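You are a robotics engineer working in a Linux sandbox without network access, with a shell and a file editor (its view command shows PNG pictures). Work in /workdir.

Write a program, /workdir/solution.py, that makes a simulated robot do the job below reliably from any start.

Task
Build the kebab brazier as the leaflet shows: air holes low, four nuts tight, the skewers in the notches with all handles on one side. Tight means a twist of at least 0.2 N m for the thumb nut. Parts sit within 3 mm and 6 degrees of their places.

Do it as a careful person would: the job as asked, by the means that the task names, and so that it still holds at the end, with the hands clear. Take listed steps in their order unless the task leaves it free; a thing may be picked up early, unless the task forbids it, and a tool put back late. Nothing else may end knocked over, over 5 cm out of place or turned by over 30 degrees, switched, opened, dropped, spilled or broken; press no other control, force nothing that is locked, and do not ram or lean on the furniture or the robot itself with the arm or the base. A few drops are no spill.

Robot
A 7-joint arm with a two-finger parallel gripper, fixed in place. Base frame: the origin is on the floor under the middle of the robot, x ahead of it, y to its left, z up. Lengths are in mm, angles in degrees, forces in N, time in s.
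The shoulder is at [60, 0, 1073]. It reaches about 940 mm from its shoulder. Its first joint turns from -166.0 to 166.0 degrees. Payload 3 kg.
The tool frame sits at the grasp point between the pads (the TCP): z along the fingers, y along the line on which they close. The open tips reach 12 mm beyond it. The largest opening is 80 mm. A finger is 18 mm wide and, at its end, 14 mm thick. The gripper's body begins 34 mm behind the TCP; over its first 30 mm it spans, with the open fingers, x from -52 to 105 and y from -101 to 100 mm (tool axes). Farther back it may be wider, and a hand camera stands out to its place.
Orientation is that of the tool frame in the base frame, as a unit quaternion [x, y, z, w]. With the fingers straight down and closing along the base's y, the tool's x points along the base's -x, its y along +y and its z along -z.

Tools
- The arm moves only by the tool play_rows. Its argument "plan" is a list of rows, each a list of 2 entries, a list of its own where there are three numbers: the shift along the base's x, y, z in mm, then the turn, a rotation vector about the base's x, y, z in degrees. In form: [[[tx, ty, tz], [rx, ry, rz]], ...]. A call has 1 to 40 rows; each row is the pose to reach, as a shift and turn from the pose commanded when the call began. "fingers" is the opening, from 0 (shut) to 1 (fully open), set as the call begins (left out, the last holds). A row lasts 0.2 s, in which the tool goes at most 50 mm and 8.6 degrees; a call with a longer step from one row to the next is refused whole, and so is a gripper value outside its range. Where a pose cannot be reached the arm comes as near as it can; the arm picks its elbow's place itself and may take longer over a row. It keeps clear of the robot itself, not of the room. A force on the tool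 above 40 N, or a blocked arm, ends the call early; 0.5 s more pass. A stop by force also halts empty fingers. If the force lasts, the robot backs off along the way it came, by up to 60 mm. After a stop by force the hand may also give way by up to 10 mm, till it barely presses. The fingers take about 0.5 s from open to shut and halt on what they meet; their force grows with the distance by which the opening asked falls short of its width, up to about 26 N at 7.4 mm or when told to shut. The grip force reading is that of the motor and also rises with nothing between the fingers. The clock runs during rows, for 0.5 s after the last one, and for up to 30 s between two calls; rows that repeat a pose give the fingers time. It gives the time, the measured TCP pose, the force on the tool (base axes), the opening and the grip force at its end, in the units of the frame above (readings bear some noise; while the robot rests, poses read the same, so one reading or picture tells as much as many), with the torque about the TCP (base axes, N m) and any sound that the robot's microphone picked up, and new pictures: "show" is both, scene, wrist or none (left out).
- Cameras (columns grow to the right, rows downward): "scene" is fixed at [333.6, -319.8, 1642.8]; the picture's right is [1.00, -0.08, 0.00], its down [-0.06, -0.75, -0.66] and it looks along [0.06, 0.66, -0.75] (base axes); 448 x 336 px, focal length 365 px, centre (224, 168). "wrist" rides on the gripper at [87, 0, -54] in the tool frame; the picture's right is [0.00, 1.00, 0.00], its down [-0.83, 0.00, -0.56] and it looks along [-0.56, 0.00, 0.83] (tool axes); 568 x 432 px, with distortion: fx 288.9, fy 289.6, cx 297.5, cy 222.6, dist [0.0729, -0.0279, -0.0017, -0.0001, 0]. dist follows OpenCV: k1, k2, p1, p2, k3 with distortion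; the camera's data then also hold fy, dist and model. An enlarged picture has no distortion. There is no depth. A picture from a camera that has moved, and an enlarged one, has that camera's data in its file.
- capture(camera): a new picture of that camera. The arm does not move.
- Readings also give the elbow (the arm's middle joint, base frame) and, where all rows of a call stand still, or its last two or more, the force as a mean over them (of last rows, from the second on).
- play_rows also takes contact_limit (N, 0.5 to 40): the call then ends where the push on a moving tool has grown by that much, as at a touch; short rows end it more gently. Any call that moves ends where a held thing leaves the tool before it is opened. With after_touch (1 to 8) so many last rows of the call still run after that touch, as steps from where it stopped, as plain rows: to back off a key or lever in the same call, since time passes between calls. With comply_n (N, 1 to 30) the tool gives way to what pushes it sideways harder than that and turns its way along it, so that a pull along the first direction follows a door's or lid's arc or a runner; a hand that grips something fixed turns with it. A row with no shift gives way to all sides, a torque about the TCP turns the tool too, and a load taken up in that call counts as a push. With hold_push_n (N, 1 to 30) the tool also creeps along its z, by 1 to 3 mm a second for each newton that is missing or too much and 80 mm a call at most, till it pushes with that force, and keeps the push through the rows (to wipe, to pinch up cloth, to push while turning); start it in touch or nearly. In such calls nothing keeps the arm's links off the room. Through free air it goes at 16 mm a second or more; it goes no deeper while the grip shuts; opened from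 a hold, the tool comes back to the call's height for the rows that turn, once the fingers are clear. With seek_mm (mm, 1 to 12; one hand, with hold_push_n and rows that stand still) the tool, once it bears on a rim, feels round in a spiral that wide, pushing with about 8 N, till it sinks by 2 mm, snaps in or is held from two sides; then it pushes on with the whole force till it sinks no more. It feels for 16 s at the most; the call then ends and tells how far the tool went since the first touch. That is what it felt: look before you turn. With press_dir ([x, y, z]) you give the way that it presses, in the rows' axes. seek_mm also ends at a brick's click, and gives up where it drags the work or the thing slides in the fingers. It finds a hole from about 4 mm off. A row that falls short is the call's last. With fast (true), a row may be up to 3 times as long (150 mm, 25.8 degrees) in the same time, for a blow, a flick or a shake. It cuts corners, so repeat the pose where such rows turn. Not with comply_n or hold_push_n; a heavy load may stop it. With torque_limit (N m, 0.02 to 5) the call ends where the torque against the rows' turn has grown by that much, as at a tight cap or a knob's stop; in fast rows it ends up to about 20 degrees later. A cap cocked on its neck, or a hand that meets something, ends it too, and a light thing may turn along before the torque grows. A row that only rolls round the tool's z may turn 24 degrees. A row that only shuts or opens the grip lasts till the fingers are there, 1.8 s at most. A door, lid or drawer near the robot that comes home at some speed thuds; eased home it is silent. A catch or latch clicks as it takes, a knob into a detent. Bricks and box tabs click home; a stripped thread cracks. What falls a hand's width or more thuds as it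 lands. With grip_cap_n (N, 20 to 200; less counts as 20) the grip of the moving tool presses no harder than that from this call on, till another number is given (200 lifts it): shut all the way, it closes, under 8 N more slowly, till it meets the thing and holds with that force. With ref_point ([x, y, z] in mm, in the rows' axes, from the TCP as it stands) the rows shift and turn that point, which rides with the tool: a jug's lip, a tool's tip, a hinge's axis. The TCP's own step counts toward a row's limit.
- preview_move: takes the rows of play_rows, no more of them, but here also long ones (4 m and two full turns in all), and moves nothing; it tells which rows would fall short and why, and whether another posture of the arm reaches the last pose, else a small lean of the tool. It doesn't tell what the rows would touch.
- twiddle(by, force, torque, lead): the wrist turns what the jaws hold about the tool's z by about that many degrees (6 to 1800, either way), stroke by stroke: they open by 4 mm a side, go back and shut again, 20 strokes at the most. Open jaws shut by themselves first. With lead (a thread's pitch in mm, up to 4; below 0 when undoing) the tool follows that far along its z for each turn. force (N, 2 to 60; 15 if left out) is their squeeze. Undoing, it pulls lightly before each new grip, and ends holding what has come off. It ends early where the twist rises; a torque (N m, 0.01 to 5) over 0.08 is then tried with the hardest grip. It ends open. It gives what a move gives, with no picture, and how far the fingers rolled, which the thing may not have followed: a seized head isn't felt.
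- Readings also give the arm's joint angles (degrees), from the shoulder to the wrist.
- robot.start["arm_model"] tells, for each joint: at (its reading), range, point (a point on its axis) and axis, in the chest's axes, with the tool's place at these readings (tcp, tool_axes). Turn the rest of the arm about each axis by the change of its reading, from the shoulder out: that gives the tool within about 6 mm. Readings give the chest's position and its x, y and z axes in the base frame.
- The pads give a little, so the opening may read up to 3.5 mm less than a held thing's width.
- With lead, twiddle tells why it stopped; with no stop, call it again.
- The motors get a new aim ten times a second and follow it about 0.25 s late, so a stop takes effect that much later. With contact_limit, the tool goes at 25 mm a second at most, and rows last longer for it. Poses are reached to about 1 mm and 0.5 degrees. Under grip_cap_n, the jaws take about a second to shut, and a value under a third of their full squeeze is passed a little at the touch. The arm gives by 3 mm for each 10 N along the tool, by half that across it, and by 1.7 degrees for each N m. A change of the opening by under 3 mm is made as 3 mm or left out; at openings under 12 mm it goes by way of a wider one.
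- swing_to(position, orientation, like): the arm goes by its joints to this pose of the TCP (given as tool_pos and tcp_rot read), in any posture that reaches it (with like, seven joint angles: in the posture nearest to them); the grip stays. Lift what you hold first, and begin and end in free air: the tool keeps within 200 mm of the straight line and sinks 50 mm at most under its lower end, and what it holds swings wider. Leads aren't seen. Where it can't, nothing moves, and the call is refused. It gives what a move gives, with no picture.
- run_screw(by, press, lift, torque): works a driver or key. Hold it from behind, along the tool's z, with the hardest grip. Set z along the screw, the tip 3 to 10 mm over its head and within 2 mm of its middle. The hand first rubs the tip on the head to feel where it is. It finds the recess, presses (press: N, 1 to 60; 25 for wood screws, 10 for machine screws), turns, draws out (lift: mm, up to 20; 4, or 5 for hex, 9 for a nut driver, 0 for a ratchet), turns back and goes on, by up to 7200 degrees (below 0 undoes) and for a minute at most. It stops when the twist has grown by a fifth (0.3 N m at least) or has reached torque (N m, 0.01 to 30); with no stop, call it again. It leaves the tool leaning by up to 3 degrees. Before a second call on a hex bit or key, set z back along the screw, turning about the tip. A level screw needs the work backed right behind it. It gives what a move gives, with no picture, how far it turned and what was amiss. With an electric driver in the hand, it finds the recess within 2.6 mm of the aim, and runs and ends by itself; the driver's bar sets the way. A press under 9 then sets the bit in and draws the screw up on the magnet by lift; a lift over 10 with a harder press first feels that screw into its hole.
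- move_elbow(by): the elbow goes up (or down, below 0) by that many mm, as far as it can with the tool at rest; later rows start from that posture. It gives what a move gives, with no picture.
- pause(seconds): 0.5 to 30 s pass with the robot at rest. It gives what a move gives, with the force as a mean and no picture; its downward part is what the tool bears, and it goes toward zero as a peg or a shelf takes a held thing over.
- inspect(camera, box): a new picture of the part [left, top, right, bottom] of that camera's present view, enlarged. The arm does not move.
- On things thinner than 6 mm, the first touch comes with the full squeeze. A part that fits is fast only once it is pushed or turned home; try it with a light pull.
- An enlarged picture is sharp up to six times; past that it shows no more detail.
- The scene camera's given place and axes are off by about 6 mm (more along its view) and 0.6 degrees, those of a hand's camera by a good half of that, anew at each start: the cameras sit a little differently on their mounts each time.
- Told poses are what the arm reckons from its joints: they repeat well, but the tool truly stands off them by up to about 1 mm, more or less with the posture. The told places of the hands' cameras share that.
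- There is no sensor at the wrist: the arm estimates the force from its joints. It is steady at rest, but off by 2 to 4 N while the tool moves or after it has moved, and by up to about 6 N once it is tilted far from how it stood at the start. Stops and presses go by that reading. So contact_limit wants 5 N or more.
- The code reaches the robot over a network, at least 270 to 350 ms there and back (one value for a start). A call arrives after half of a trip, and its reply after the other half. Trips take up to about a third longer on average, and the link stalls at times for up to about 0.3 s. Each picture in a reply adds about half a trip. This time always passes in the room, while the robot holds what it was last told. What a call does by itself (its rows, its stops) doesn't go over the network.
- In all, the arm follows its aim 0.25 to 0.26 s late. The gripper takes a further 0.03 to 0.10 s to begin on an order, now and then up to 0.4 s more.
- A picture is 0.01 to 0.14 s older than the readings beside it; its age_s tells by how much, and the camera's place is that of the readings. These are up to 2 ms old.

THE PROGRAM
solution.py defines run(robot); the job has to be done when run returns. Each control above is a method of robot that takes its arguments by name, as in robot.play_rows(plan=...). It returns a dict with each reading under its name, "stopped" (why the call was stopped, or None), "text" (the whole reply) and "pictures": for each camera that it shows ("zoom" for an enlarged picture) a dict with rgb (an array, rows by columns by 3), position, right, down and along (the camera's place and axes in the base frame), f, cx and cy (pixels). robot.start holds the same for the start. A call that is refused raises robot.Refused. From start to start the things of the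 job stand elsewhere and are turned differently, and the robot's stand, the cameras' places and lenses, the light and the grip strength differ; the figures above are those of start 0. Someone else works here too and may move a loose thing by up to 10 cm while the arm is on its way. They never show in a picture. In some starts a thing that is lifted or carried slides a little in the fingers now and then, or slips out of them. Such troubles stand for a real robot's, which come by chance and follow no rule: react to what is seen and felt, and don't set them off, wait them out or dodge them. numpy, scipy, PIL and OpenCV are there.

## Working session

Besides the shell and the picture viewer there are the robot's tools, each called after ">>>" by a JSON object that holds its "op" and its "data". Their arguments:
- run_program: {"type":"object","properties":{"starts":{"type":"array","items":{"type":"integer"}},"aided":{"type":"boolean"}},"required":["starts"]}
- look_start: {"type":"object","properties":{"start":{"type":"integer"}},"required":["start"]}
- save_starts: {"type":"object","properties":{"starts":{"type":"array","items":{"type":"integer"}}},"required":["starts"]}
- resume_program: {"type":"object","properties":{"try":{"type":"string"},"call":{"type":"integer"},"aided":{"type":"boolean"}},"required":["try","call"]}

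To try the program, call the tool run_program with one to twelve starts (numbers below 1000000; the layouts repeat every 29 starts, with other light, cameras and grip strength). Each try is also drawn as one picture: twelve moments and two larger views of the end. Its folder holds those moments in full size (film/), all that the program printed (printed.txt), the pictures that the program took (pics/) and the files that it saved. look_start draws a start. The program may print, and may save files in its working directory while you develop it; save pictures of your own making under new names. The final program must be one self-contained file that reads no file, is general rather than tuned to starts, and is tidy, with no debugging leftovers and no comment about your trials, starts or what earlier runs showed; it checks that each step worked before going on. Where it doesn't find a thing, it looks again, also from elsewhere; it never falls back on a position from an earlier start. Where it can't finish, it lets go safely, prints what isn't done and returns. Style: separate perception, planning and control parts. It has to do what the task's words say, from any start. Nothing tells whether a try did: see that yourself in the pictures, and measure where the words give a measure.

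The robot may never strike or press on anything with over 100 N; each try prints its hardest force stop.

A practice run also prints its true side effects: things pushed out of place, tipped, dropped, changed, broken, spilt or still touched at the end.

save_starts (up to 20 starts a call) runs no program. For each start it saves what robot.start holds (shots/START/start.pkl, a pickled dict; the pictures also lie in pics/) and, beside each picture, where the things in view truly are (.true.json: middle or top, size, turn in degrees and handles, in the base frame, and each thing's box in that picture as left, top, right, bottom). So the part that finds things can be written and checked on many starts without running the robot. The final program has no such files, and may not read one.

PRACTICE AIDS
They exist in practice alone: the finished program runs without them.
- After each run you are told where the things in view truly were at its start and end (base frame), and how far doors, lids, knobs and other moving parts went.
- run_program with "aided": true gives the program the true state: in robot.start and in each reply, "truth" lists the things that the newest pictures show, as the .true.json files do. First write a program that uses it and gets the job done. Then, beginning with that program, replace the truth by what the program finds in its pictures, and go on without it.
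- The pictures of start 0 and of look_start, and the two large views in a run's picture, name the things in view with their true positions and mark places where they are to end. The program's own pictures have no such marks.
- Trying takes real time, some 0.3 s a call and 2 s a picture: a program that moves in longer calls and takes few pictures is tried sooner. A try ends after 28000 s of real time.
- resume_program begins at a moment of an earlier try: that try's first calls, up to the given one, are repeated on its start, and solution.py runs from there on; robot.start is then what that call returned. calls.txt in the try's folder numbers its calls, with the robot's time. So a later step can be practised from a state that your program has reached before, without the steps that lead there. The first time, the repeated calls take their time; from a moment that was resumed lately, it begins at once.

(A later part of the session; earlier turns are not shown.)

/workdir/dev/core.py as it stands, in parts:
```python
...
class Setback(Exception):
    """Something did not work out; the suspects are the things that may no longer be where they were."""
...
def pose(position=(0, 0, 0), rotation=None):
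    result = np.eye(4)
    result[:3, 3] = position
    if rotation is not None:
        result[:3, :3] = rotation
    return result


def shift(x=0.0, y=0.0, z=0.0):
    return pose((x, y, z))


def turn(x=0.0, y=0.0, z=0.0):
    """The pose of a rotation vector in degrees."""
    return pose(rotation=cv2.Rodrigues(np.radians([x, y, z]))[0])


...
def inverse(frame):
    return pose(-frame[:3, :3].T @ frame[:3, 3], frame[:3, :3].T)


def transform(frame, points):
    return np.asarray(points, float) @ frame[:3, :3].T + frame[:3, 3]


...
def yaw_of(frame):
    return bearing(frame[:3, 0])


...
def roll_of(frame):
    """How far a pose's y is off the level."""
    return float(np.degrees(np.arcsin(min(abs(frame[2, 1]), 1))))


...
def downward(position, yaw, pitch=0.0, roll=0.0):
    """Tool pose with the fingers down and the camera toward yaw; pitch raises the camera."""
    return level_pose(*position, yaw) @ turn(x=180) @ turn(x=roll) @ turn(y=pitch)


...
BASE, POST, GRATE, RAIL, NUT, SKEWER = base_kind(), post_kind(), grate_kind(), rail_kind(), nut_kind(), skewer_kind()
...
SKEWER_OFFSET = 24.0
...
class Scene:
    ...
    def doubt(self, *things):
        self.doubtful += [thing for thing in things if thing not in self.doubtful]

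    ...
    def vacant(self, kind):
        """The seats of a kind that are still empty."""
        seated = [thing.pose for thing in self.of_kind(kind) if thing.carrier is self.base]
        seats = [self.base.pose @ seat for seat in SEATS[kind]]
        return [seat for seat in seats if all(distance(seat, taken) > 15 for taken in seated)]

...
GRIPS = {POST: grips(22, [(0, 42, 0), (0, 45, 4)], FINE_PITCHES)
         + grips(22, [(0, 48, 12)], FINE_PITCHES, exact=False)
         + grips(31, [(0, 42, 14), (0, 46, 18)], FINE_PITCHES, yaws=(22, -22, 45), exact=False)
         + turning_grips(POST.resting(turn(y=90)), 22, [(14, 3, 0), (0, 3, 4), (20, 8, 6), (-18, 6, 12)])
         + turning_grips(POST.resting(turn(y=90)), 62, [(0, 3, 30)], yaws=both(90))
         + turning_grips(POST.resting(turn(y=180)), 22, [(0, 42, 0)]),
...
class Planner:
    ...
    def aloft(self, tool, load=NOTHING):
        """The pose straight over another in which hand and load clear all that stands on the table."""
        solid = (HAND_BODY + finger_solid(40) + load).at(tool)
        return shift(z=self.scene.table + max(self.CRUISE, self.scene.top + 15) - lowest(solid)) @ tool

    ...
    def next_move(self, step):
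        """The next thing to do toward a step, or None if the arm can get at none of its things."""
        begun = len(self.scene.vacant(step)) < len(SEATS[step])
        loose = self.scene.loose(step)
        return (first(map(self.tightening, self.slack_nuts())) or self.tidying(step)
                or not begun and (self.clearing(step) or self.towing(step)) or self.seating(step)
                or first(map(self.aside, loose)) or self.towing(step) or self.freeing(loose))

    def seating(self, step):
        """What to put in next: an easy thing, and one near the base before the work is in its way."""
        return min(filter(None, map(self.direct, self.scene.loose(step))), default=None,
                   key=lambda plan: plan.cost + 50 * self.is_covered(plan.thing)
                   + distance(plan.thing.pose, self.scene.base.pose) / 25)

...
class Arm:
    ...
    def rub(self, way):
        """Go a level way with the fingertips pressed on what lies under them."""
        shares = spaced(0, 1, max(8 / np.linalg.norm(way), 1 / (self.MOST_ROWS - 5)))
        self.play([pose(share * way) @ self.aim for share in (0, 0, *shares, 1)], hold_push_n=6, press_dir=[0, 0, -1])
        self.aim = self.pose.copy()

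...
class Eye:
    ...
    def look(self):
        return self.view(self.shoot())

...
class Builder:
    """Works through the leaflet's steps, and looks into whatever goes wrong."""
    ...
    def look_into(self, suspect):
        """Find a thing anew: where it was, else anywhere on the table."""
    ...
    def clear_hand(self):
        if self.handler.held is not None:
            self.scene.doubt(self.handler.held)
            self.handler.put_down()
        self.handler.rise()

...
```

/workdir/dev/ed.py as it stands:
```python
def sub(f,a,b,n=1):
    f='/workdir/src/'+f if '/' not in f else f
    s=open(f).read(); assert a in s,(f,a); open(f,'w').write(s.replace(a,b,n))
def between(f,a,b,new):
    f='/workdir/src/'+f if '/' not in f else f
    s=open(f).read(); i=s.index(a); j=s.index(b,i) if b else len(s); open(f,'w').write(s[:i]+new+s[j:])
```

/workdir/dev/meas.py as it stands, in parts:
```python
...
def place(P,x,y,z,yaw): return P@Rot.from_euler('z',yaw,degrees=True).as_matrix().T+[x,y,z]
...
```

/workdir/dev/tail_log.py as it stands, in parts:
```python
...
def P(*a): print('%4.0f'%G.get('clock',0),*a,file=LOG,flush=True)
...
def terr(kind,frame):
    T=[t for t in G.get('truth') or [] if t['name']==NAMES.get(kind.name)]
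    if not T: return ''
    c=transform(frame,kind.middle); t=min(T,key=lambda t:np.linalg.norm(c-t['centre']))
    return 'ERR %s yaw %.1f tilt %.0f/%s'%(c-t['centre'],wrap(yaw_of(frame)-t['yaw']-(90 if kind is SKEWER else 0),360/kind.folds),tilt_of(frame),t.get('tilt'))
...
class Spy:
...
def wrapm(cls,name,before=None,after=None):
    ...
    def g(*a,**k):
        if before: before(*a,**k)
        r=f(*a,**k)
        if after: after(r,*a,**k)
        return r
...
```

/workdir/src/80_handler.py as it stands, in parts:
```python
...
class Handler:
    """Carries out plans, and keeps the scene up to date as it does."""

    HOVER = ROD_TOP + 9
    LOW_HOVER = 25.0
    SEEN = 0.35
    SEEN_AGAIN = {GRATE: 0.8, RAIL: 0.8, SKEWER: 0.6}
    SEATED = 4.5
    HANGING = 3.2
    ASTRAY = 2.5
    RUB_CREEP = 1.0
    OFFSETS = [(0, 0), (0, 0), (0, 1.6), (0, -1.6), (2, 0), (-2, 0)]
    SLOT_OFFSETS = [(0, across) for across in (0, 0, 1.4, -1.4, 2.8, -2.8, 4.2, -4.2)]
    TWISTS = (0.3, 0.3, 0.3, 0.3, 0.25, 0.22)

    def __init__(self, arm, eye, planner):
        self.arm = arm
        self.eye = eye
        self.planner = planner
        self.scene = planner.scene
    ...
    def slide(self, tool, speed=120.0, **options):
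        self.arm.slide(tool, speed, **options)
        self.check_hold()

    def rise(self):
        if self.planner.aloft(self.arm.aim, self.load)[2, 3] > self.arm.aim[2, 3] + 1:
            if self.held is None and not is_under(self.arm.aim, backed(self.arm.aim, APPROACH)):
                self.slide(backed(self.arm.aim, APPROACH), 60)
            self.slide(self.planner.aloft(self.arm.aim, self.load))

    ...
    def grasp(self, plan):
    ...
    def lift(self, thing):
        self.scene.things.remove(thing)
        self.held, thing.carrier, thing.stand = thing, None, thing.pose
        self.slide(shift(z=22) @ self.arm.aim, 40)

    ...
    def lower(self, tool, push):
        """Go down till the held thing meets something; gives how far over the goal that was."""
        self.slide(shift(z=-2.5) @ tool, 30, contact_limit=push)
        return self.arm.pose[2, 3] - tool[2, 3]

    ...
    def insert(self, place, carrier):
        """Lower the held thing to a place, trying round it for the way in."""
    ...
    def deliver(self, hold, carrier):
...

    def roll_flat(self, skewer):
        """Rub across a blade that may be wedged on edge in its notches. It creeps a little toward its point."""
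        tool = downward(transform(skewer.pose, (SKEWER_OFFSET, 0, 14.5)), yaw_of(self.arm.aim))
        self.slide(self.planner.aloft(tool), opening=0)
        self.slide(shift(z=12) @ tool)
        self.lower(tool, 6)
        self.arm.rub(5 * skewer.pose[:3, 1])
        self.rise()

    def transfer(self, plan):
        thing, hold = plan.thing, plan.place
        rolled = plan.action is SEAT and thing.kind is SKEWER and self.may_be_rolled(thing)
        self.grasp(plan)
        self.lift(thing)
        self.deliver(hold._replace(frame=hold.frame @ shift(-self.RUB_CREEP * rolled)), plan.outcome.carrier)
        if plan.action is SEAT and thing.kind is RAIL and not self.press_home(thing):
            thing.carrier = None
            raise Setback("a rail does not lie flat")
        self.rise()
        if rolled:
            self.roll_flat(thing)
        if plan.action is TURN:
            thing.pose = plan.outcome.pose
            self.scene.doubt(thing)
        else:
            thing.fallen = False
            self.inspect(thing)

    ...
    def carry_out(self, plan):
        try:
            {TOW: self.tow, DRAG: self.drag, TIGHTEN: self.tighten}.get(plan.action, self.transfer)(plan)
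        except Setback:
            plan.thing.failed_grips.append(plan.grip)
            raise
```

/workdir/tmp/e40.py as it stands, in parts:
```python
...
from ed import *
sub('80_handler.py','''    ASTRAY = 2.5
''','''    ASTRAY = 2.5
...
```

>>> {"op": "run_program", "data": {"starts": [24,25,227,228,224,229], "aided": true}}

```text
start 24: the program ran to its end; ended at 1632 s after 586 calls; force stops 0; side effects: none; picture: runs/057_start24/film.png
truly, at the start (base frame, mm): corner post middle [418.0, 235.0, 771.0], turned 92.0 degrees; corner post middle [457.0, 291.0, 771.0], turned 145.0 degrees; corner post middle [417.0, 513.0, 771.0], turned 2.0 degrees; corner post middle [336.0, 397.0, 771.0], turned 77.0 degrees; long plate middle [322.0, 634.0, 775.0], turned -44.0 degrees; short plate middle [247.0, 649.0, 775.0], turned -44.0 degrees; notched rail middle [193.0, 364.0, 749.0], turned -46.0 degrees; long plate middle [351.0, 664.0, 775.0], turned -44.0 degrees; short plate middle [338.0, 560.0, 775.0], turned -44.0 degrees; notched rail middle [141.0, 497.0, 749.0], turned 141.0 degrees; coal grate middle [240.0, 545.0, 766.0], turned -45.0 degrees; short skewer middle [664.0, 180.0, 764.0], turned -41.0 degrees; short skewer middle [698.0, 151.0, 764.0], turned -41.0 degrees; short skewer middle [731.0, 122.0, 764.0], turned -41.0 degrees; short skewer middle [764.0, 93.0, 764.0], turned -41.0 degrees; short skewer middle [784.0, 12.0, 757.0], turned -28.0 degrees
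truly, at the end (base frame, mm): corner post middle [564.0, 260.0, 789.0], turned -45.0 degrees; corner post middle [642.0, 338.0, 789.0], turned -135.0 degrees; corner post middle [479.0, 501.0, 789.0], turned 45.0 degrees; corner post middle [402.0, 423.0, 789.0], turned 45.0 degrees; long plate middle [482.0, 341.0, 788.0], turned -45.0 degrees; short plate middle [440.0, 462.0, 788.0], turned 45.0 degrees; notched rail middle [561.0, 419.0, 829.0], turned -45.0 degrees; long plate middle [560.0, 418.0, 788.0], turned -45.0 degrees; short plate middle [603.0, 300.0, 788.0], turned -135.0 degrees; notched rail middle [483.0, 341.0, 829.0], turned 135.0 degrees; coal grate middle [522.0, 381.0, 784.0], turned -45.0 degrees; short skewer middle [452.0, 418.0, 829.0], turned -45.0 degrees; short skewer middle [478.0, 391.0, 829.0], turned -45.0 degrees; short skewer middle [505.0, 364.0, 829.0], turned -45.0 degrees; short skewer middle [533.0, 337.0, 829.0], turned -45.0 degrees; short skewer middle [559.0, 310.0, 830.0], turned -45.0 degrees

start 25: the program ran to its end; ended at 1864 s after 664 calls; force stops 0; side effects: none; picture: runs/057_start25/film.png
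truly, at the start (base frame, mm): corner post middle [311.0, 410.0, 771.0], turned -169.0 degrees; corner post middle [484.0, 349.0, 771.0], turned 110.0 degrees; corner post middle [405.0, 301.0, 771.0], turned 62.0 degrees; corner post middle [442.0, 240.0, 771.0], turned -153.0 degrees; long plate middle [343.0, 784.0, 775.0], turned -40.0 degrees; short plate middle [267.0, 793.0, 775.0], turned -40.0 degrees; notched rail middle [105.0, 525.0, 749.0], turned -46.0 degrees; long plate middle [371.0, 816.0, 775.0], turned -40.0 degrees; short plate middle [365.0, 711.0, 775.0], turned -40.0 degrees; notched rail middle [134.0, 579.0, 749.0], turned 141.0 degrees; coal grate middle [224.0, 664.0, 766.0], turned -65.0 degrees; short skewer middle [736.0, 256.0, 764.0], turned 144.0 degrees; short skewer middle [578.0, 564.0, 746.0], turned 36.0 degrees; short skewer middle [825.0, 181.0, 746.0], turned -29.0 degrees; short skewer middle [632.0, 381.0, 746.0], turned -44.0 degrees; short skewer middle [751.0, 203.0, 764.0], turned -45.0 degrees
truly, at the end (base frame, mm): corner post middle [443.0, 606.0, 789.0], turned 45.0 degrees; corner post middle [606.0, 443.0, 789.0], turned -45.0 degrees; corner post middle [366.0, 528.0, 789.0], turned -44.0 degrees; corner post middle [528.0, 365.0, 789.0], turned 135.0 degrees; long plate middle [447.0, 447.0, 788.0], turned -45.0 degrees; short plate middle [404.0, 568.0, 788.0], turned 45.0 degrees; notched rail middle [446.0, 447.0, 829.0], turned -45.0 degrees; long plate middle [525.0, 524.0, 788.0], turned -45.0 degrees; short plate middle [567.0, 405.0, 788.0], turned -135.0 degrees; notched rail middle [524.0, 524.0, 829.0], turned 135.0 degrees; coal grate middle [486.0, 486.0, 784.0], turned -45.0 degrees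; short skewer middle [442.0, 496.0, 829.0], turned -45.0 degrees; short skewer middle [414.0, 524.0, 829.0], turned -45.0 degrees; short skewer middle [495.0, 441.0, 829.0], turned -45.0 degrees; short skewer middle [521.0, 416.0, 829.0], turned -45.0 degrees; short skewer middle [469.0, 469.0, 829.0], turned -45.0 degrees

start 227: the program ran to its end; ended at 1549 s after 547 calls; force stops 0; side effects: none; picture: runs/057_start227/film.png
truly, at the start (base frame, mm): corner post middle [418.0, 235.0, 771.0], turned 92.0 degrees; corner post middle [457.0, 291.0, 771.0], turned 145.0 degrees; corner post middle [417.0, 513.0, 771.0], turned 2.0 degrees; corner post middle [336.0, 397.0, 771.0], turned 77.0 degrees; long plate middle [322.0, 634.0, 775.0], turned -44.0 degrees; short plate middle [247.0, 649.0, 775.0], turned -44.0 degrees; notched rail middle [193.0, 364.0, 749.0], turned -46.0 degrees; long plate middle [351.0, 664.0, 775.0], turned -44.0 degrees; short plate middle [338.0, 560.0, 775.0], turned -44.0 degrees; notched rail middle [141.0, 497.0, 749.0], turned 141.0 degrees; coal grate middle [240.0, 545.0, 766.0], turned -45.0 degrees; short skewer middle [664.0, 180.0, 764.0], turned -41.0 degrees; short skewer middle [698.0, 151.0, 764.0], turned -41.0 degrees; short skewer middle [731.0, 122.0, 764.0], turned -41.0 degrees; short skewer middle [764.0, 93.0, 764.0], turned -41.0 degrees; short skewer middle [784.0, 12.0, 757.0], turned -28.0 degrees
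truly, at the end (base frame, mm): corner post middle [564.0, 260.0, 789.0], turned -45.0 degrees; corner post middle [643.0, 338.0, 789.0], turned -135.0 degrees; corner post middle [480.0, 501.0, 789.0], turned 44.0 degrees; corner post middle [402.0, 423.0, 789.0], turned 45.0 degrees; long plate middle [483.0, 342.0, 788.0], turned -45.0 degrees; short plate middle [441.0, 463.0, 788.0], turned -135.0 degrees; notched rail middle [560.0, 420.0, 829.0], turned -45.0 degrees; long plate middle [561.0, 420.0, 788.0], turned -45.0 degrees; short plate middle [604.0, 300.0, 788.0], turned -135.0 degrees; notched rail middle [482.0, 342.0, 829.0], turned 135.0 degrees; coal grate middle [522.0, 382.0, 784.0], turned -45.0 degrees; short skewer middle [452.0, 418.0, 829.0], turned -45.0 degrees; short skewer middle [479.0, 391.0, 829.0], turned -45.0 degrees; short skewer middle [506.0, 365.0, 829.0], turned -45.0 degrees; short skewer middle [533.0, 338.0, 829.0], turned -45.0 degrees; short skewer middle [558.0, 311.0, 829.0], turned -45.0 degrees

start 228: the program ran to its end; ended at 2180 s after 675 calls; force stops 0; side effects: none; picture: runs/057_start228/film.png
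truly, at the start (base frame, mm): corner post middle [311.0, 410.0, 771.0], turned -169.0 degrees; corner post middle [484.0, 349.0, 771.0], turned 110.0 degrees; corner post middle [405.0, 301.0, 771.0], turned 62.0 degrees; corner post middle [442.0, 239.0, 771.0], turned -153.0 degrees; long plate middle [344.0, 784.0, 775.0], turned -40.0 degrees; short plate middle [268.0, 793.0, 775.0], turned -40.0 degrees; notched rail middle [106.0, 525.0, 749.0], turned -46.0 degrees; long plate middle [371.0, 816.0, 775.0], turned -40.0 degrees; short plate middle [365.0, 710.0, 775.0], turned -40.0 degrees; notched rail middle [134.0, 579.0, 749.0], turned 141.0 degrees; coal grate middle [224.0, 664.0, 766.0], turned -65.0 degrees; short skewer middle [736.0, 256.0, 764.0], turned 144.0 degrees; short skewer middle [578.0, 564.0, 746.0], turned 36.0 degrees; short skewer middle [825.0, 180.0, 746.0], turned -29.0 degrees; short skewer middle [632.0, 381.0, 746.0], turned -44.0 degrees; short skewer middle [751.0, 203.0, 764.0], turned -45.0 degrees
truly, at the end (base frame, mm): corner post middle [444.0, 605.0, 789.0], turned 44.0 degrees; corner post middle [605.0, 439.0, 789.0], turned -46.0 degrees; corner post middle [365.0, 528.0, 789.0], turned -46.0 degrees; corner post middle [525.0, 363.0, 789.0], turned 134.0 degrees; long plate middle [445.0, 445.0, 788.0], turned -46.0 degrees; short plate middle [404.0, 567.0, 788.0], turned -136.0 degrees; notched rail middle [446.0, 446.0, 829.0], turned -46.0 degrees; long plate middle [524.0, 522.0, 788.0], turned -46.0 degrees; short plate middle [565.0, 402.0, 788.0], turned -136.0 degrees; notched rail middle [525.0, 523.0, 829.0], turned 134.0 degrees; coal grate middle [485.0, 484.0, 784.0], turned -46.0 degrees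; short skewer middle [440.0, 494.0, 829.0], turned -46.0 degrees; short skewer middle [414.0, 522.0, 829.0], turned -106.0 degrees; short skewer middle [494.0, 440.0, 829.0], turned -46.0 degrees; short skewer middle [519.0, 413.0, 829.0], turned -46.0 degrees; short skewer middle [468.0, 468.0, 829.0], turned -46.0 degrees

start 224: the program ran to its end; ended at 1794 s after 661 calls; force stops 0; side effects: none; picture: runs/057_start224/film.png
truly, at the start (base frame, mm): corner post middle [283.0, 289.0, 771.0], turned 85.0 degrees; corner post middle [353.0, 257.0, 771.0], turned 9.0 degrees; corner post middle [445.0, 278.0, 771.0], turned 133.0 degrees; corner post middle [456.0, 182.0, 771.0], turned 109.0 degrees; long plate middle [336.0, 694.0, 775.0], turned -29.0 degrees; short plate middle [259.0, 688.0, 775.0], turned -29.0 degrees; notched rail middle [121.0, 458.0, 749.0], turned -46.0 degrees; long plate middle [356.0, 730.0, 775.0], turned -29.0 degrees; short plate middle [372.0, 626.0, 775.0], turned -29.0 degrees; notched rail middle [159.0, 500.0, 749.0], turned -48.0 degrees; coal grate middle [249.0, 561.0, 766.0], turned -45.0 degrees; short skewer middle [680.0, 231.0, 764.0], turned -49.0 degrees; short skewer middle [669.0, 301.0, 746.0], turned -47.0 degrees; short skewer middle [580.0, 40.0, 746.0], turned -138.0 degrees; short skewer middle [793.0, -6.0, 746.0], turned -54.0 degrees; short skewer middle [803.0, 216.0, 765.0], turned -67.0 degrees
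truly, at the end (base frame, mm): corner post middle [401.0, 423.0, 789.0], turned 136.0 degrees; corner post middle [642.0, 339.0, 789.0], turned 45.0 degrees; corner post middle [479.0, 501.0, 789.0], turned -135.0 degrees; corner post middle [565.0, 260.0, 789.0], turned -135.0 degrees; long plate middle [483.0, 341.0, 788.0], turned -45.0 degrees; short plate middle [440.0, 463.0, 788.0], turned -135.0 degrees; notched rail middle [483.0, 342.0, 829.0], turned -45.0 degrees; long plate middle [561.0, 419.0, 788.0], turned -45.0 degrees; short plate middle [604.0, 300.0, 788.0], turned -134.0 degrees; notched rail middle [561.0, 419.0, 829.0], turned -45.0 degrees; coal grate middle [522.0, 381.0, 784.0], turned -45.0 degrees; short skewer middle [561.0, 311.0, 829.0], turned -45.0 degrees; short skewer middle [530.0, 337.0, 829.0], turned -45.0 degrees; short skewer middle [477.0, 390.0, 829.0], turned -45.0 degrees; short skewer middle [504.0, 364.0, 829.0], turned -45.0 degrees; short skewer middle [450.0, 416.0, 829.0], turned -45.0 degrees

start 229: the program ran to its end; ended at 1859 s after 707 calls; force stops 0; side effects: none; picture: runs/057_start229/film.png
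truly, at the start (base frame, mm): corner post middle [561.0, 253.0, 771.0], turned 115.0 degrees; corner post middle [659.0, 160.0, 771.0], turned -37.0 degrees; corner post middle [425.0, 465.0, 771.0], turned -81.0 degrees; corner post middle [553.0, 118.0, 771.0], turned -47.0 degrees; long plate middle [408.0, 663.0, 775.0], turned -56.0 degrees; short plate middle [338.0, 693.0, 775.0], turned -56.0 degrees; notched rail middle [216.0, 438.0, 749.0], turned -43.0 degrees; long plate middle [443.0, 687.0, 775.0], turned -56.0 degrees; short plate middle [409.0, 587.0, 775.0], turned -56.0 degrees; notched rail middle [246.0, 504.0, 749.0], turned -44.0 degrees; coal grate middle [311.0, 544.0, 766.0], turned -45.0 degrees; short skewer middle [765.0, 282.0, 764.0], turned -51.0 degrees; short skewer middle [793.0, 248.0, 764.0], turned -51.0 degrees; short skewer middle [821.0, 214.0, 764.0], turned -51.0 degrees; short skewer middle [921.0, 101.0, 750.0], turned 17.0 degrees; short skewer middle [716.0, 16.0, 746.0], turned -137.0 degrees
truly, at the end (base frame, mm): corner post middle [712.0, 337.0, 789.0], turned -46.0 degrees; corner post middle [472.0, 424.0, 789.0], turned 45.0 degrees; corner post middle [550.0, 501.0, 789.0], turned 134.0 degrees; corner post middle [634.0, 260.0, 789.0], turned -45.0 degrees; long plate middle [553.0, 342.0, 788.0], turned -45.0 degrees; short plate middle [511.0, 463.0, 788.0], turned -135.0 degrees; notched rail middle [553.0, 341.0, 829.0], turned -45.0 degrees; long plate middle [631.0, 419.0, 788.0], turned -45.0 degrees; short plate middle [674.0, 299.0, 788.0], turned -135.0 degrees; notched rail middle [632.0, 419.0, 829.0], turned -45.0 degrees; coal grate middle [593.0, 381.0, 784.0], turned -45.0 degrees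; short skewer middle [602.0, 338.0, 829.0], turned -45.0 degrees; short skewer middle [549.0, 391.0, 829.0], turned -45.0 degrees; short skewer middle [522.0, 419.0, 829.0], turned -45.0 degrees; short skewer middle [629.0, 311.0, 829.0], turned -45.0 degrees; short skewer middle [576.0, 364.0, 829.0], turned -46.0 degrees
```

```bash
cd /workdir && cp tmp/solution_final1.py solution.py; cat dev/dig.sh; bash dev/dig.sh 057 | cut -c1-200; python3 tmp/w4.py 057; for s in 24 227 228; do echo == $s; grep -A7 ROLLFLAT runs/057_start$s/out.txt | cut -c1-150; done
```

```text
#!/bin/bash
# digest of a run's logs
for d in /workdir/runs/$1_start*; do echo "== ${d##*/} $(tail -1 $d/out.txt) $(head -c 200 $d/printed.txt 2>/dev/null | tr '\n' ' ')"; grep "Not done\|SETBACK\|FOUND\|LOST\|STOP\|PUTDOWN\|LETGO\|swung\|Error\|PLAN.* \(turn\|tow\)" $d/out.txt | grep -v "sank and bears\|left the tool" | cut -c1-130; done
python3 /workdir/dev/final.py $(ls /workdir/runs | grep ^$1)
== 057_start224 1793 END cpu 135 
 174 SETBACK #90 the post slipped out [array([107., -98., 141.])]
 195   FOUND post [ 156. -132.   26.] tilt 54 None ERR [ 0.9 -0.2  0.4] yaw 2.9 tilt 54/54
 195   FOUND nut [ 182. -147.   13.] tilt 0 None 
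 454 SETBACK #243 the grate slipped out [array([-253.,  -51.,  144.])]
 475   FOUND grate [-280.  -58.   26.] tilt 0 None ERR [ 0.2 -0.1 -0.5] yaw 0.4 tilt 0/0
 512 SETBACK #267 the grate slipped out [array([-237.,  -49.,  153.])]
 533   FOUND grate [-271.  -51.   26.] tilt 0 None ERR [ 0.2 -0.  -0.5] yaw -0.5 tilt 0/0
1566   FOUND skewer [-38. -24.  89.] tilt 0 base ERR [ 0.8 -0.4  0. ] yaw 0.1 tilt 0/0
1635   FOUND skewer [ -0. -24.  89.] tilt 0 base ERR [ 0.8 -1.1  0. ] yaw 0.1 tilt 0/0
1729   FOUND skewer [183.  54.   6.] tilt 2 None ERR [0.8 0.5 0.1] yaw 0.4 tilt 2/15
== 057_start227 1548 END cpu 56 
1523   FOUND skewer [ 76. -24.  89.] tilt 0 base ERR [-0.2 -0.9 -0.2] yaw 0.0 tilt 0/0
== 057_start228 2179 END cpu 143 
 175   FOUND skewer [ 77. 103.   6.] tilt 2 None ERR [-0.1 -0.7  0.1] yaw -2.6 tilt 2/59
 349 PLAN #162 tow long plate [-310.  108.    5.] -> [-307.   68.    5.] w3 x0 p-13 r4>p-13 r4 t5 cost 44 open 23.0 16.0
1878   FOUND skewer [ 75. 105.   6.] tilt 2 None ERR [-2.  -2.6  0.1] yaw -1.2 tilt 2/59
2081   FOUND skewer [ 37. -22.  89.] tilt 0 None ERR [-0.3 -0.4  0.1] yaw 0.3 tilt 0/0
== 057_start229 1858 END cpu 97 
1571   FOUND skewer [ -1. -20.  89.] tilt 0 None ERR [ 1.1  0.4 -0.2] yaw -0.3 tilt 0/0
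1669   FOUND skewer [ 38. -24.  89.] tilt 0 base ERR [-0.2 -1.6 -0.2] yaw -0.4 tilt 0/0
1718   FOUND skewer [408. -67.   3.] tilt 3 None ERR [ 3.1 -0.1 -7.3] yaw -1.8 tilt 3/1
1782   FOUND skewer [ 76. -24.  89.] tilt 0 base ERR [-0.3 -1.7 -0.2] yaw -0.4 tilt 0/0
== 057_start24 1632 END cpu 71 
 511 SETBACK #290 the nut is not where it was [array([-117., -180.,   13.])]
 532   FOUND nut [ -92. -225.   25.] tilt 172 None 
 532 PLAN #304 turn nut [ -93. -224.   38.] -> [-219. -145.   20.] w26 x0 p-27 r0>p37 r0 t108 cost 52 open 46.0 39.0
 550 SETBACK #309 the nut is not where it was [array([ -92., -224.,   25.])]
 573   FOUND nut [ -92. -226.   13.] tilt 0 None 
1607   FOUND skewer [ 76. -24.  89.] tilt 0 base ERR [-1.4 -0.1 -0.9] yaw -0.1 tilt 0/44
== 057_start25 1863 END cpu 143 
 177   FOUND skewer [ 78. 111.   6.] tilt 2 None ERR [ 0.9 -1.1 -0.1] yaw 0.5 tilt 2/9
 359 PLAN #165 tow long plate [-311.  109.    5.] -> [-307.   69.    5.] w3 x0 p-13 r4>p-13 r4 t5 cost 45 open 23.0 16.0
1624   FOUND skewer [-76. -24.  89.] tilt 0 base ERR [ 1.8 -2.  -0.1] yaw -0.2 tilt 0/0
1767   FOUND skewer [ 36. -22.  90.] tilt 0 None ERR [ 0.5 -0.5  1.1] yaw -0.2 tilt 0/0
057 224 lo 0.7 0.9 | sh 1.2 0.7 | gr 0.0,0.4 | ra 0.3 0.9 | sk 1.0,2.1 -1.3,-1.2 -0.3,-1.0 -0.8,-0.4 0.2,-1.5
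057 227 lo 0.5 0.7 | sh 1.1 1.1 | gr -1.2,0.9 | ra 1.4 1.3 | sk -0.1,0.7 0.0,0.8 -0.5,1.5 -0.3,1.6 -1.5,0.3
057 228 lo 0.5 0.3 | sh 1.0 0.9 | gr -0.0,0.4 | ra 0.9 1.2 | sk -0.5,-1.0 -0.7,-0.2 -0.1,0.2 -1.3,-0.6 -0.3,1.0
057 229 lo 0.3 0.3 | sh 0.7 1.2 | gr 0.3,1.1 | ra 0.9 0.9 | sk -0.7,1.2 0.3,0.8 -0.6,1.3 -0.6,1.5 0.5,1.0
057 24 lo 1.1 1.5 | sh 0.5 0.9 | gr -0.2,0.5 | ra 0.5 0.7 | sk 0.2,1.1 -0.3,0.5 -0.2,0.5 0.7,1.2 0.2,0.5
057 25 lo 0.4 0.5 | sh 1.2 0.9 | gr -0.2,0.5 | ra 0.9 0.8 | sk -0.3,0.5 -1.9,0.4 0.0,-0.9 -1.9,-0.2 -0.2,0.5
outliers []
rest 19 mean 0.62 sd 0.92 min -1.7 max 2.3 z [829.] tilt [0.] across 1.0
table 11 mean 0.04 sd 0.82 min -1.2 max 1.5 z [829. 830.] tilt [ 0. 44. 90.] across 1.9
handle 29 mean 0.46 sd 0.89 min -1.7 max 2.3 z [829. 830.] tilt [ 0. 44. 90.] across 1.9
blade 1 mean -1.18 sd 0.00 min -1.2 max -1.2 z [829.] tilt [0.] across 1.3
rubbed 11 mean 0.04 sd 0.82 min -1.2 max 1.5 z [829. 830.] tilt [ 0. 44. 90.] across 1.9
not rubbed 19 mean 0.62 sd 0.92 min -1.7 max 2.3 z [829.] tilt [0.] across 1.0
pick pitch -50 -10 1 2.27 0.00
pick pitch -10 -3 2 0.43 0.82
pick pitch -3 3 21 0.57 0.82
pick pitch 3 10 3 -0.59 0.43
pick pitch 10 50 2 0.09 0.17
place pitch -50 -10 1 2.27 0.00
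place pitch -10 -3 3 0.77 0.83
place pitch -3 3 20 0.52 0.81
place pitch 3 10 3 -0.59 0.43
place pitch 10 50 2 0.09 0.17
(array([ 0,  0,  3,  6, 12,  8,  1,  0]), array([-4., -3., -2., -1.,  0.,  1.,  2.,  3.,  4.]))
== 24
1576   ROLLFLAT ERR [ 24.6 -27.3   0.1] yaw 0.0 tilt 0/0
1581   lower 6 gap 2.7 F [0.7 2.4 4. ] o 0.0 stopped in row 4: the force on
1584   inspect ERR [ 24.6 -27.3   0.1] yaw 0.0 tilt 0/0
1584   see #561 skewer 99/153 [-0.4 -7.   0.   0.2] ERR [ 3.3 -5.5 -0.9] yaw 0.2 tilt 0/44
1607 REVIEW #574 skewer
1607   base #574 546/810 [-0.1 -1.2 -0.3]
1607   chk skewer 435/562 [ 1.7 -0.4  0.   0.6] ERR [0.3 0.5 0.1] yaw 0.3 tilt 0/0
1607   chk skewer 447/580 [1.9 0.  0.  0.4] ERR [-0.2  0.6  0.1] yaw 0.1 tilt 0/0
== 227
1492   ROLLFLAT ERR [ 24.1 -28.2  -0.2] yaw 0.0 tilt 0/0
1497   lower 6 gap 2.5 F [2.  0.4 1.2] o 0.0 stopped in row 4: the force on
1500   inspect ERR [ 24.1 -28.2  -0.2] yaw 0.0 tilt 0/0
1500   see #522 skewer 126/140 [2.6 1.5 0.  0.1] ERR [-0.1  1.7 -0.2] yaw 0.2 tilt 0/0
1523 REVIEW #535 skewer
1523   base #535 579/842 [ 0.4 -0.5 -0.1]
1523   chk skewer 388/505 [1.7 0.3 0.  0.2] ERR [-0.9  0.7 -0.2] yaw 0.2 tilt 0/0
1523   chk skewer 423/521 [ 1.6 -0.1  0.   0.1] ERR [-0.7 -0.1 -0.2] yaw 0.1 tilt 0/0
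== 228
1924   ROLLFLAT ERR [ -0.4  -0.2 -54.9] yaw -0.1 tilt 0/60
1929   lower 6 gap 0.4 F [0.2 0.  0.6] o 0.0 stopped in row 4: the force on
1932   inspect ERR [ -0.4  -0.2 -54.9] yaw -0.1 tilt 0/60
1932   see #540 skewer 132/138 [-0.   0.6  0.   0.4] ERR [-0.9 -0.8  0.1] yaw 59.3 tilt 0/90
1932 PLAN #540 seat skewer [338.  22.  24.] -> [-38. -24.  89.] w16 x-70 p0 r0>p0 r0 t0 cost 2 open 31.0 25.0
1943   see #545 skewer 126/131 [-0.3 -0.1  0.  -0.2] ERR [-0.8 -0.3  0.6] yaw 0.0 tilt 0/0
1945   see #547 skewer 178/186 [ 0.4 -0.1  0.   0.1] ERR [-1.1 -0.6  0.6] yaw 0.1 tilt 0/0
1951   grasped 15.1
--
2049   ROLLFLAT ERR [ 25.3 -28.4   0.1] yaw -0.1 tilt 0/0
2054   lower 6 gap 0.4 F [0.1 0.5 5.3] o 0.0 
2057   inspect ERR [ 25.3 -28.4   0.1] yaw -0.1 tilt 0/0
2057   see #606 skewer 138/151 [4.2 0.6 0.  0.3] ERR [0.9 0.9 0.1] yaw 0.3 tilt 0/0
2081 REVIEW #619 skewer
2081   base #619 599/962 [ 0.   0.  -0.1]
2081   chk skewer 435/550 [0.8 0.5 0.  0.4] ERR [-0.1 -0.3  0.1] yaw 60.3 tilt 0/90
2081   chk skewer 435/566 [-0.8  0.1  0.   0.1] ERR [-0.2 -0.3  0.1] yaw -0.0 tilt 0/0
--
2150   ROLLFLAT ERR [ 24.9 -28.8   0.1] yaw -0.2 tilt 0/0
2155   lower 6 gap 0.5 F [0.7 0.8 0.1] o 0.0 stopped in row 4: the force on
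2159   inspect ERR [ 24.9 -28.8   0.1] yaw -0.2 tilt 0/0
2159   see #662 skewer 131/138 [-0.   0.5  0.   0.4] ERR [-0.5 -1.4  0.1] yaw 0.3 tilt 0/0
2179   base #675 623/957 [ 0. -0.  0.]
2179   see #675 nut 77/99 [ 0.1 -0.1  0.   0. ] 
2179   see #675 nut 96/115 [-0.2 -0.1  0.   0. ] 
2179   see #675 nut 79/102 [0.1 0.2 0.  0. ] 
```

```bash
cd /workdir && sed -n 553,563p runs/057_start24/calls.txt | cut -c1-260; ls runs/057_start24 | head -5; ls runs/057_start24/pics | tail -30 | tr '\n' ' '; sed -n '/PLAN #304/,/PLAN #3[2-9]/p' runs/057_start24/out.txt | cut -c1-150 | head -30;  grep -B12 "FOUND nut \[ -92. -225" runs/057_start24/out.txt | cut -c1-150; grep -B22 -A12 "FOUND skewer \[408" runs/057_start229/out.txt | cut -c1-150
```

```text
553 1572.7 s play_rows
554 1574.5 s play_rows
555 1576.2 s play_rows
556 1578.0 s play_rows
557 1579.5 s play_rows
558 1581.2 s play_rows
559 1583.0 s play_rows
560 1584.4 s play_rows
561 1584.7 s capture
562 1589.5 s swing_to
563 1590.8 s pause
calls.txt
film
film.png
out.txt
pics
579_wrist.json 579_wrist.png 587_wrist.json 587_wrist.png 593_wrist.json 593_wrist.png 596_wrist.json 596_wrist.png 598_wrist.json 598_wrist.png 607_wrist.json 607_wrist.png 618_wrist.json 618_wrist.png 622_wrist.json 622_wrist.png 625_wrist.json 625_wrist.png 628_wrist.json 628_wrist.png 631_wrist.json 631_wrist.png 634_wrist.json 634_wrist.png 637_wrist.json 637_wrist.png 640_wrist.json 640_wrist.png 643_wrist.json 643_wrist.png  532 PLAN #304 turn nut [ -93. -224.   38.] -> [-219. -145.   20.] w26 x0 p-27 r0>p37 r0 t108 cost 52 open 46.0 39.0
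 548   see #307 nut 28/53 [-1.4 -0.3  0.1 -0.7] 
 550   see #309 nut 25/89 [ 0.3 -0.4 -0.7  5.1] 
 550 SETBACK #309 the nut is not where it was [array([ -92., -224.,   25.])]
 573 REVIEW #323 nut
 573   chk nut 74/112 [-0.1  0.1  0.   0. ] 
 573   seek nut 79/107
 573   chk nut 81/123 [ 1.4  0.3  0.2 -1.1] 
 573   chk nut 0/0 [0. 0. 0. 0.] 
 573   chk nut 0/0 [0. 0. 0. 0.] 
 573   chk nut 30/76 [ 5.9 -0.   0.   0. ] 
 573   chk nut 0/0 [0. 0. 0. 0.] 
 573   chk nut 76/106 [-0.  0.  0.  0.] 
 573   FOUND nut [ -92. -226.   13.] tilt 0 None 
 573 PLAN #323 seat nut [ -92. -226.    0.] -> [-115.   55.   86.] w26 x0 p0 r0>p0 r0 t0 cost 9 open 46.0 39.0
 508   see #288 nut 33/39 [-0.4 -0.1  0.   0. ] 
 511   see #290 nut 0/57 [0. 0. 0. 0.] 
 511 SETBACK #290 the nut is not where it was [array([-117., -180.,   13.])]
 532 REVIEW #304 nut
 532   base #304 392/463 [-0.1  0.2  0.1]
 532   chk nut 78/117 [-0.8  0.3  0.   0. ] 
 532   seek nut 85/125
 532   chk nut 0/109 [0. 0. 0. 0.] 
 532   chk nut 0/0 [0. 0. 0. 0.] 
 532   chk nut 0/1 [0. 0. 0. 0.] 
 532   chk nut 51/115 [ 2.5 -1.2  0.   0. ] 
 532   chk nut 6/21 [-2. -8.  0.  0.] 
 532   FOUND nut [ -92. -225.   25.] tilt 172 None 
1647   inspect ERR [ 25.  -28.4  -0.2] yaw 0.6 tilt 0/0
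1647   see #591 skewer 137/148 [3.5 1.  0.  0.1] ERR [ 0.8  0.8 -0.2] yaw -0.3 tilt 0/0
1669 REVIEW #604 skewer
1669   base #604 632/907 [-0.   0.1  0. ]
1669   chk skewer 404/531 [ 2.2 -0.2  0.   0.5] ERR [ 0.5  0.2 -0.2] yaw -0.1 tilt 0/0
1669   chk skewer 418/552 [ 2.8 -0.6  0.   0.2] ERR [ 0.4  0.7 -0.2] yaw -0.4 tilt 0/0
1669   chk skewer 445/559 [ 1.6 -0.1  0.  -0.2] ERR [ 0.3  0.5 -0.2] yaw 0.5 tilt 0/0
1669   seek skewer 459/569
1669   chk skewer 455/560 [2.7 0.8 0.  0.1] ERR [ 0.4  0.  -0.2] yaw -0.3 tilt 0/0
1669   chk skewer 455/560 [1.6 0.8 0.  0.1] ERR [ 0.4  0.  -0.2] yaw -0.3 tilt 0/0
1669   chk skewer 114/560 [4.  0.9 0.  0.2] ERR [ 28.7 -25.2  -0.2] yaw -0.2 tilt 0/0
1669   chk skewer 446/545 [ 0. -0. -0. -0.] ERR [-0.  -0.4 -0.4] yaw -0.3 tilt 0/0
1669   FOUND skewer [ 38. -24.  89.] tilt 0 base ERR [-0.2 -1.6 -0.2] yaw -0.4 tilt 0/0
1669 PLAN #604 drag skewer [430.  39.   6.] -> [ 434. -101.    6.] w0 x0 p-30 r0>p-30 r0 t1 cost 57 open 0 0
1683   see #607 skewer 171/222 [ 0.4 -1.9  0.  -1.1] ERR [ 2.5  1.7 -4.2] yaw -1.8 tilt 2/1
1685   see #609 skewer 216/258 [-0.8 -3.6  0.1 -2.8] ERR [ 6.2  1.9 -4.2] yaw -4.6 tilt 2/1
1718 REVIEW #626 skewer
1718   skewer rest #626 476/628 [-1.   7.9 -4.3]
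1718   seek skewer 314/394
1718   chk skewer 22/462 [-5.   1.   0.  -0.3] ERR [ -2.4 -47.6  -4.2] yaw 35.0 tilt 2/1
1718   chk skewer 0/0 [0. 0. 0. 0.] ERR [ 26.5 -28.7  -0.2] yaw -0.4 tilt 0/0
1718   chk skewer 310/388 [ 0. -0.  0. -0.] ERR [ 3.1 -0.1 -7.3] yaw -1.8 tilt 3/1
1718   FOUND skewer [408. -67.   3.] tilt 3 None ERR [ 3.1 -0.1 -7.3] yaw -1.8 tilt 3/1
1718 PLAN #626 seat skewer [408. -67.   3.] -> [ 76. -24.  89.] w16 x-70 p-3 r0>p-6 r0 t0 cost 42 open 36.0 25.0
1726   see #629 skewer 99/112 [-0.5  2.8 -0.1  1.4] ERR [ 0.3  0.4 -7.3] yaw -0.4 tilt 3/1
1728   see #631 skewer 121/144 [-1.2  0.2 -0.   0.1] ERR [-0.3 -0.6 -7.3] yaw -0.3 tilt 3/1
1734   grasped 14.8
1744   base #639 114/154 [-0.4  0.3  0. ]
1749   lower 6 gap -1.8 F [0.  0.5 0.7] o 14.8 
1752   ROLLFLAT ERR [ 25.8 -29.4  -0.2] yaw -0.4 tilt 0/0
1757   lower 6 gap 0.9 F [-0.9 -0.3  1.5] o 0.0 stopped in row 4: the force on
1761   inspect ERR [ 25.8 -29.4  -0.2] yaw -0.4 tilt 0/0
1761   see #650 skewer 133/148 [2.5 0.8 0.  0.1] ERR [ 0.  -0.  -0.2] yaw -0.3 tilt 0/0
1782 REVIEW #663 skewer
1782   base #663 563/859 [0.1 0.1 0. ]
```

```bash
cd /workdir && python3 - <<'E'
import sys; sys.path.insert(0,'/workdir/dev')
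from ed import *
sub('80_handler.py','''    RUB_CREEP = 1.0
''','''    ON_EDGE = 1.5
    RUB_CREEP = 1.0
''')
between('80_handler.py','''    def roll_flat(self''','''    def transfer(''','''    def roll_flat(self, skewer):
        """Rub to and fro across a blade that may be wedged on edge in its notches; tells whether it lies flat.

        The press makes the skewer creep a little toward its point.
        """
        tool = downward(transform(skewer.pose, (SKEWER_OFFSET, 0, 14.5)), yaw_of(self.arm.aim))
        self.slide(self.planner.aloft(tool), opening=0)
        self.slide(shift(z=12) @ tool)
        self.lower(tool, 6)
        for stroke in (5, -10, 12, -14):
            self.arm.rub(stroke * skewer.pose[:3, 1])
            gap = self.arm.pose[2, 3] - tool[2, 3]
            if gap < self.ON_EDGE:
                break
        self.rise()
        return gap < self.ON_EDGE

''')
sub('80_handler.py','''        if rolled:
            self.roll_flat(thing)
''','''        if rolled and not self.roll_flat(thing):
            thing.carrier, thing.fallen = None, True
            raise Setback("a skewer does not lie flat")
''')
E
cat >> dev/tail_log.py <<'E'
wrapm(Arm,'rub',after=lambda r,a,w:P('  rub',w,np.array(G['rep']['wrist_force']),'z %.1f'%(a.pose[2,3]-740),a.stopped))
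wrapm(Handler,'roll_flat',after=lambda r,h,t:P('  flat',r,'gap0 %.1f'%(t.pose[2,3]+14.5-740)))
E
cat > dev/tail_rolltest.py <<'E'
_rf=Handler.roll_flat
def _roll_flat(h,t):
    h.eye.look(); P('BEFORE',terr(SKEWER,t.pose)); r=_rf(h,t); h.eye.look(); P('AFTER',terr(SKEWER,t.pose)); return r
Handler.roll_flat=_roll_flat
def build(b):
    sc,pl,h=b.scene,b.planner,b.handler
    def go(kind):
        for _ in range(10):
            while sc.doubtful: b.look_into(sc.doubtful[0]); del sc.doubtful[0]
            if not sc.vacant(kind): return
            try: b.clear_hand(); h.carry_out(pl.seating(kind) or pl.next_move(kind))
            except Setback as s: P('SETBACK',s); sc.doubt(*s.suspects)
    go(POST); go(RAIL)
    full=GRIPS[SKEWER]
    for want in (45,44,46,45,45):
        GRIPS[SKEWER]=[g for g in full if g.width>10 and abs(roll_of(g.tool)-20)<2]
        p=pl.seating(SKEWER); GRIPS[SKEWER]=full
        if p is None: P('no rolled grip'); continue
        try:
            h.grasp(p); h.lift(p.thing); t=p.thing; t.fallen=True
            way=min((1,-1),key=lambda s:roll_of(p.place.frame@turn(x=s*want)@p.grip.tool))
            h.in_hand=h.in_hand@turn(x=-way*want); tool=p.place.frame@inverse(h.in_hand); P('roll',roll_of(tool))
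            h.deliver(p.place._replace(tool=tool),sc.base); h.rise(); h.roll_flat(t)
        except Setback as s: P('SETBACK',s); sc.doubt(*s.suspects); b.clear_hand()
        while sc.doubtful: b.look_into(sc.doubtful[0]); del sc.doubtful[0]
Builder.build=build
E
python3 dev/build.py dev/tail_log.py dev/tail_rolltest.py
```

```text
built 3018 lines
```

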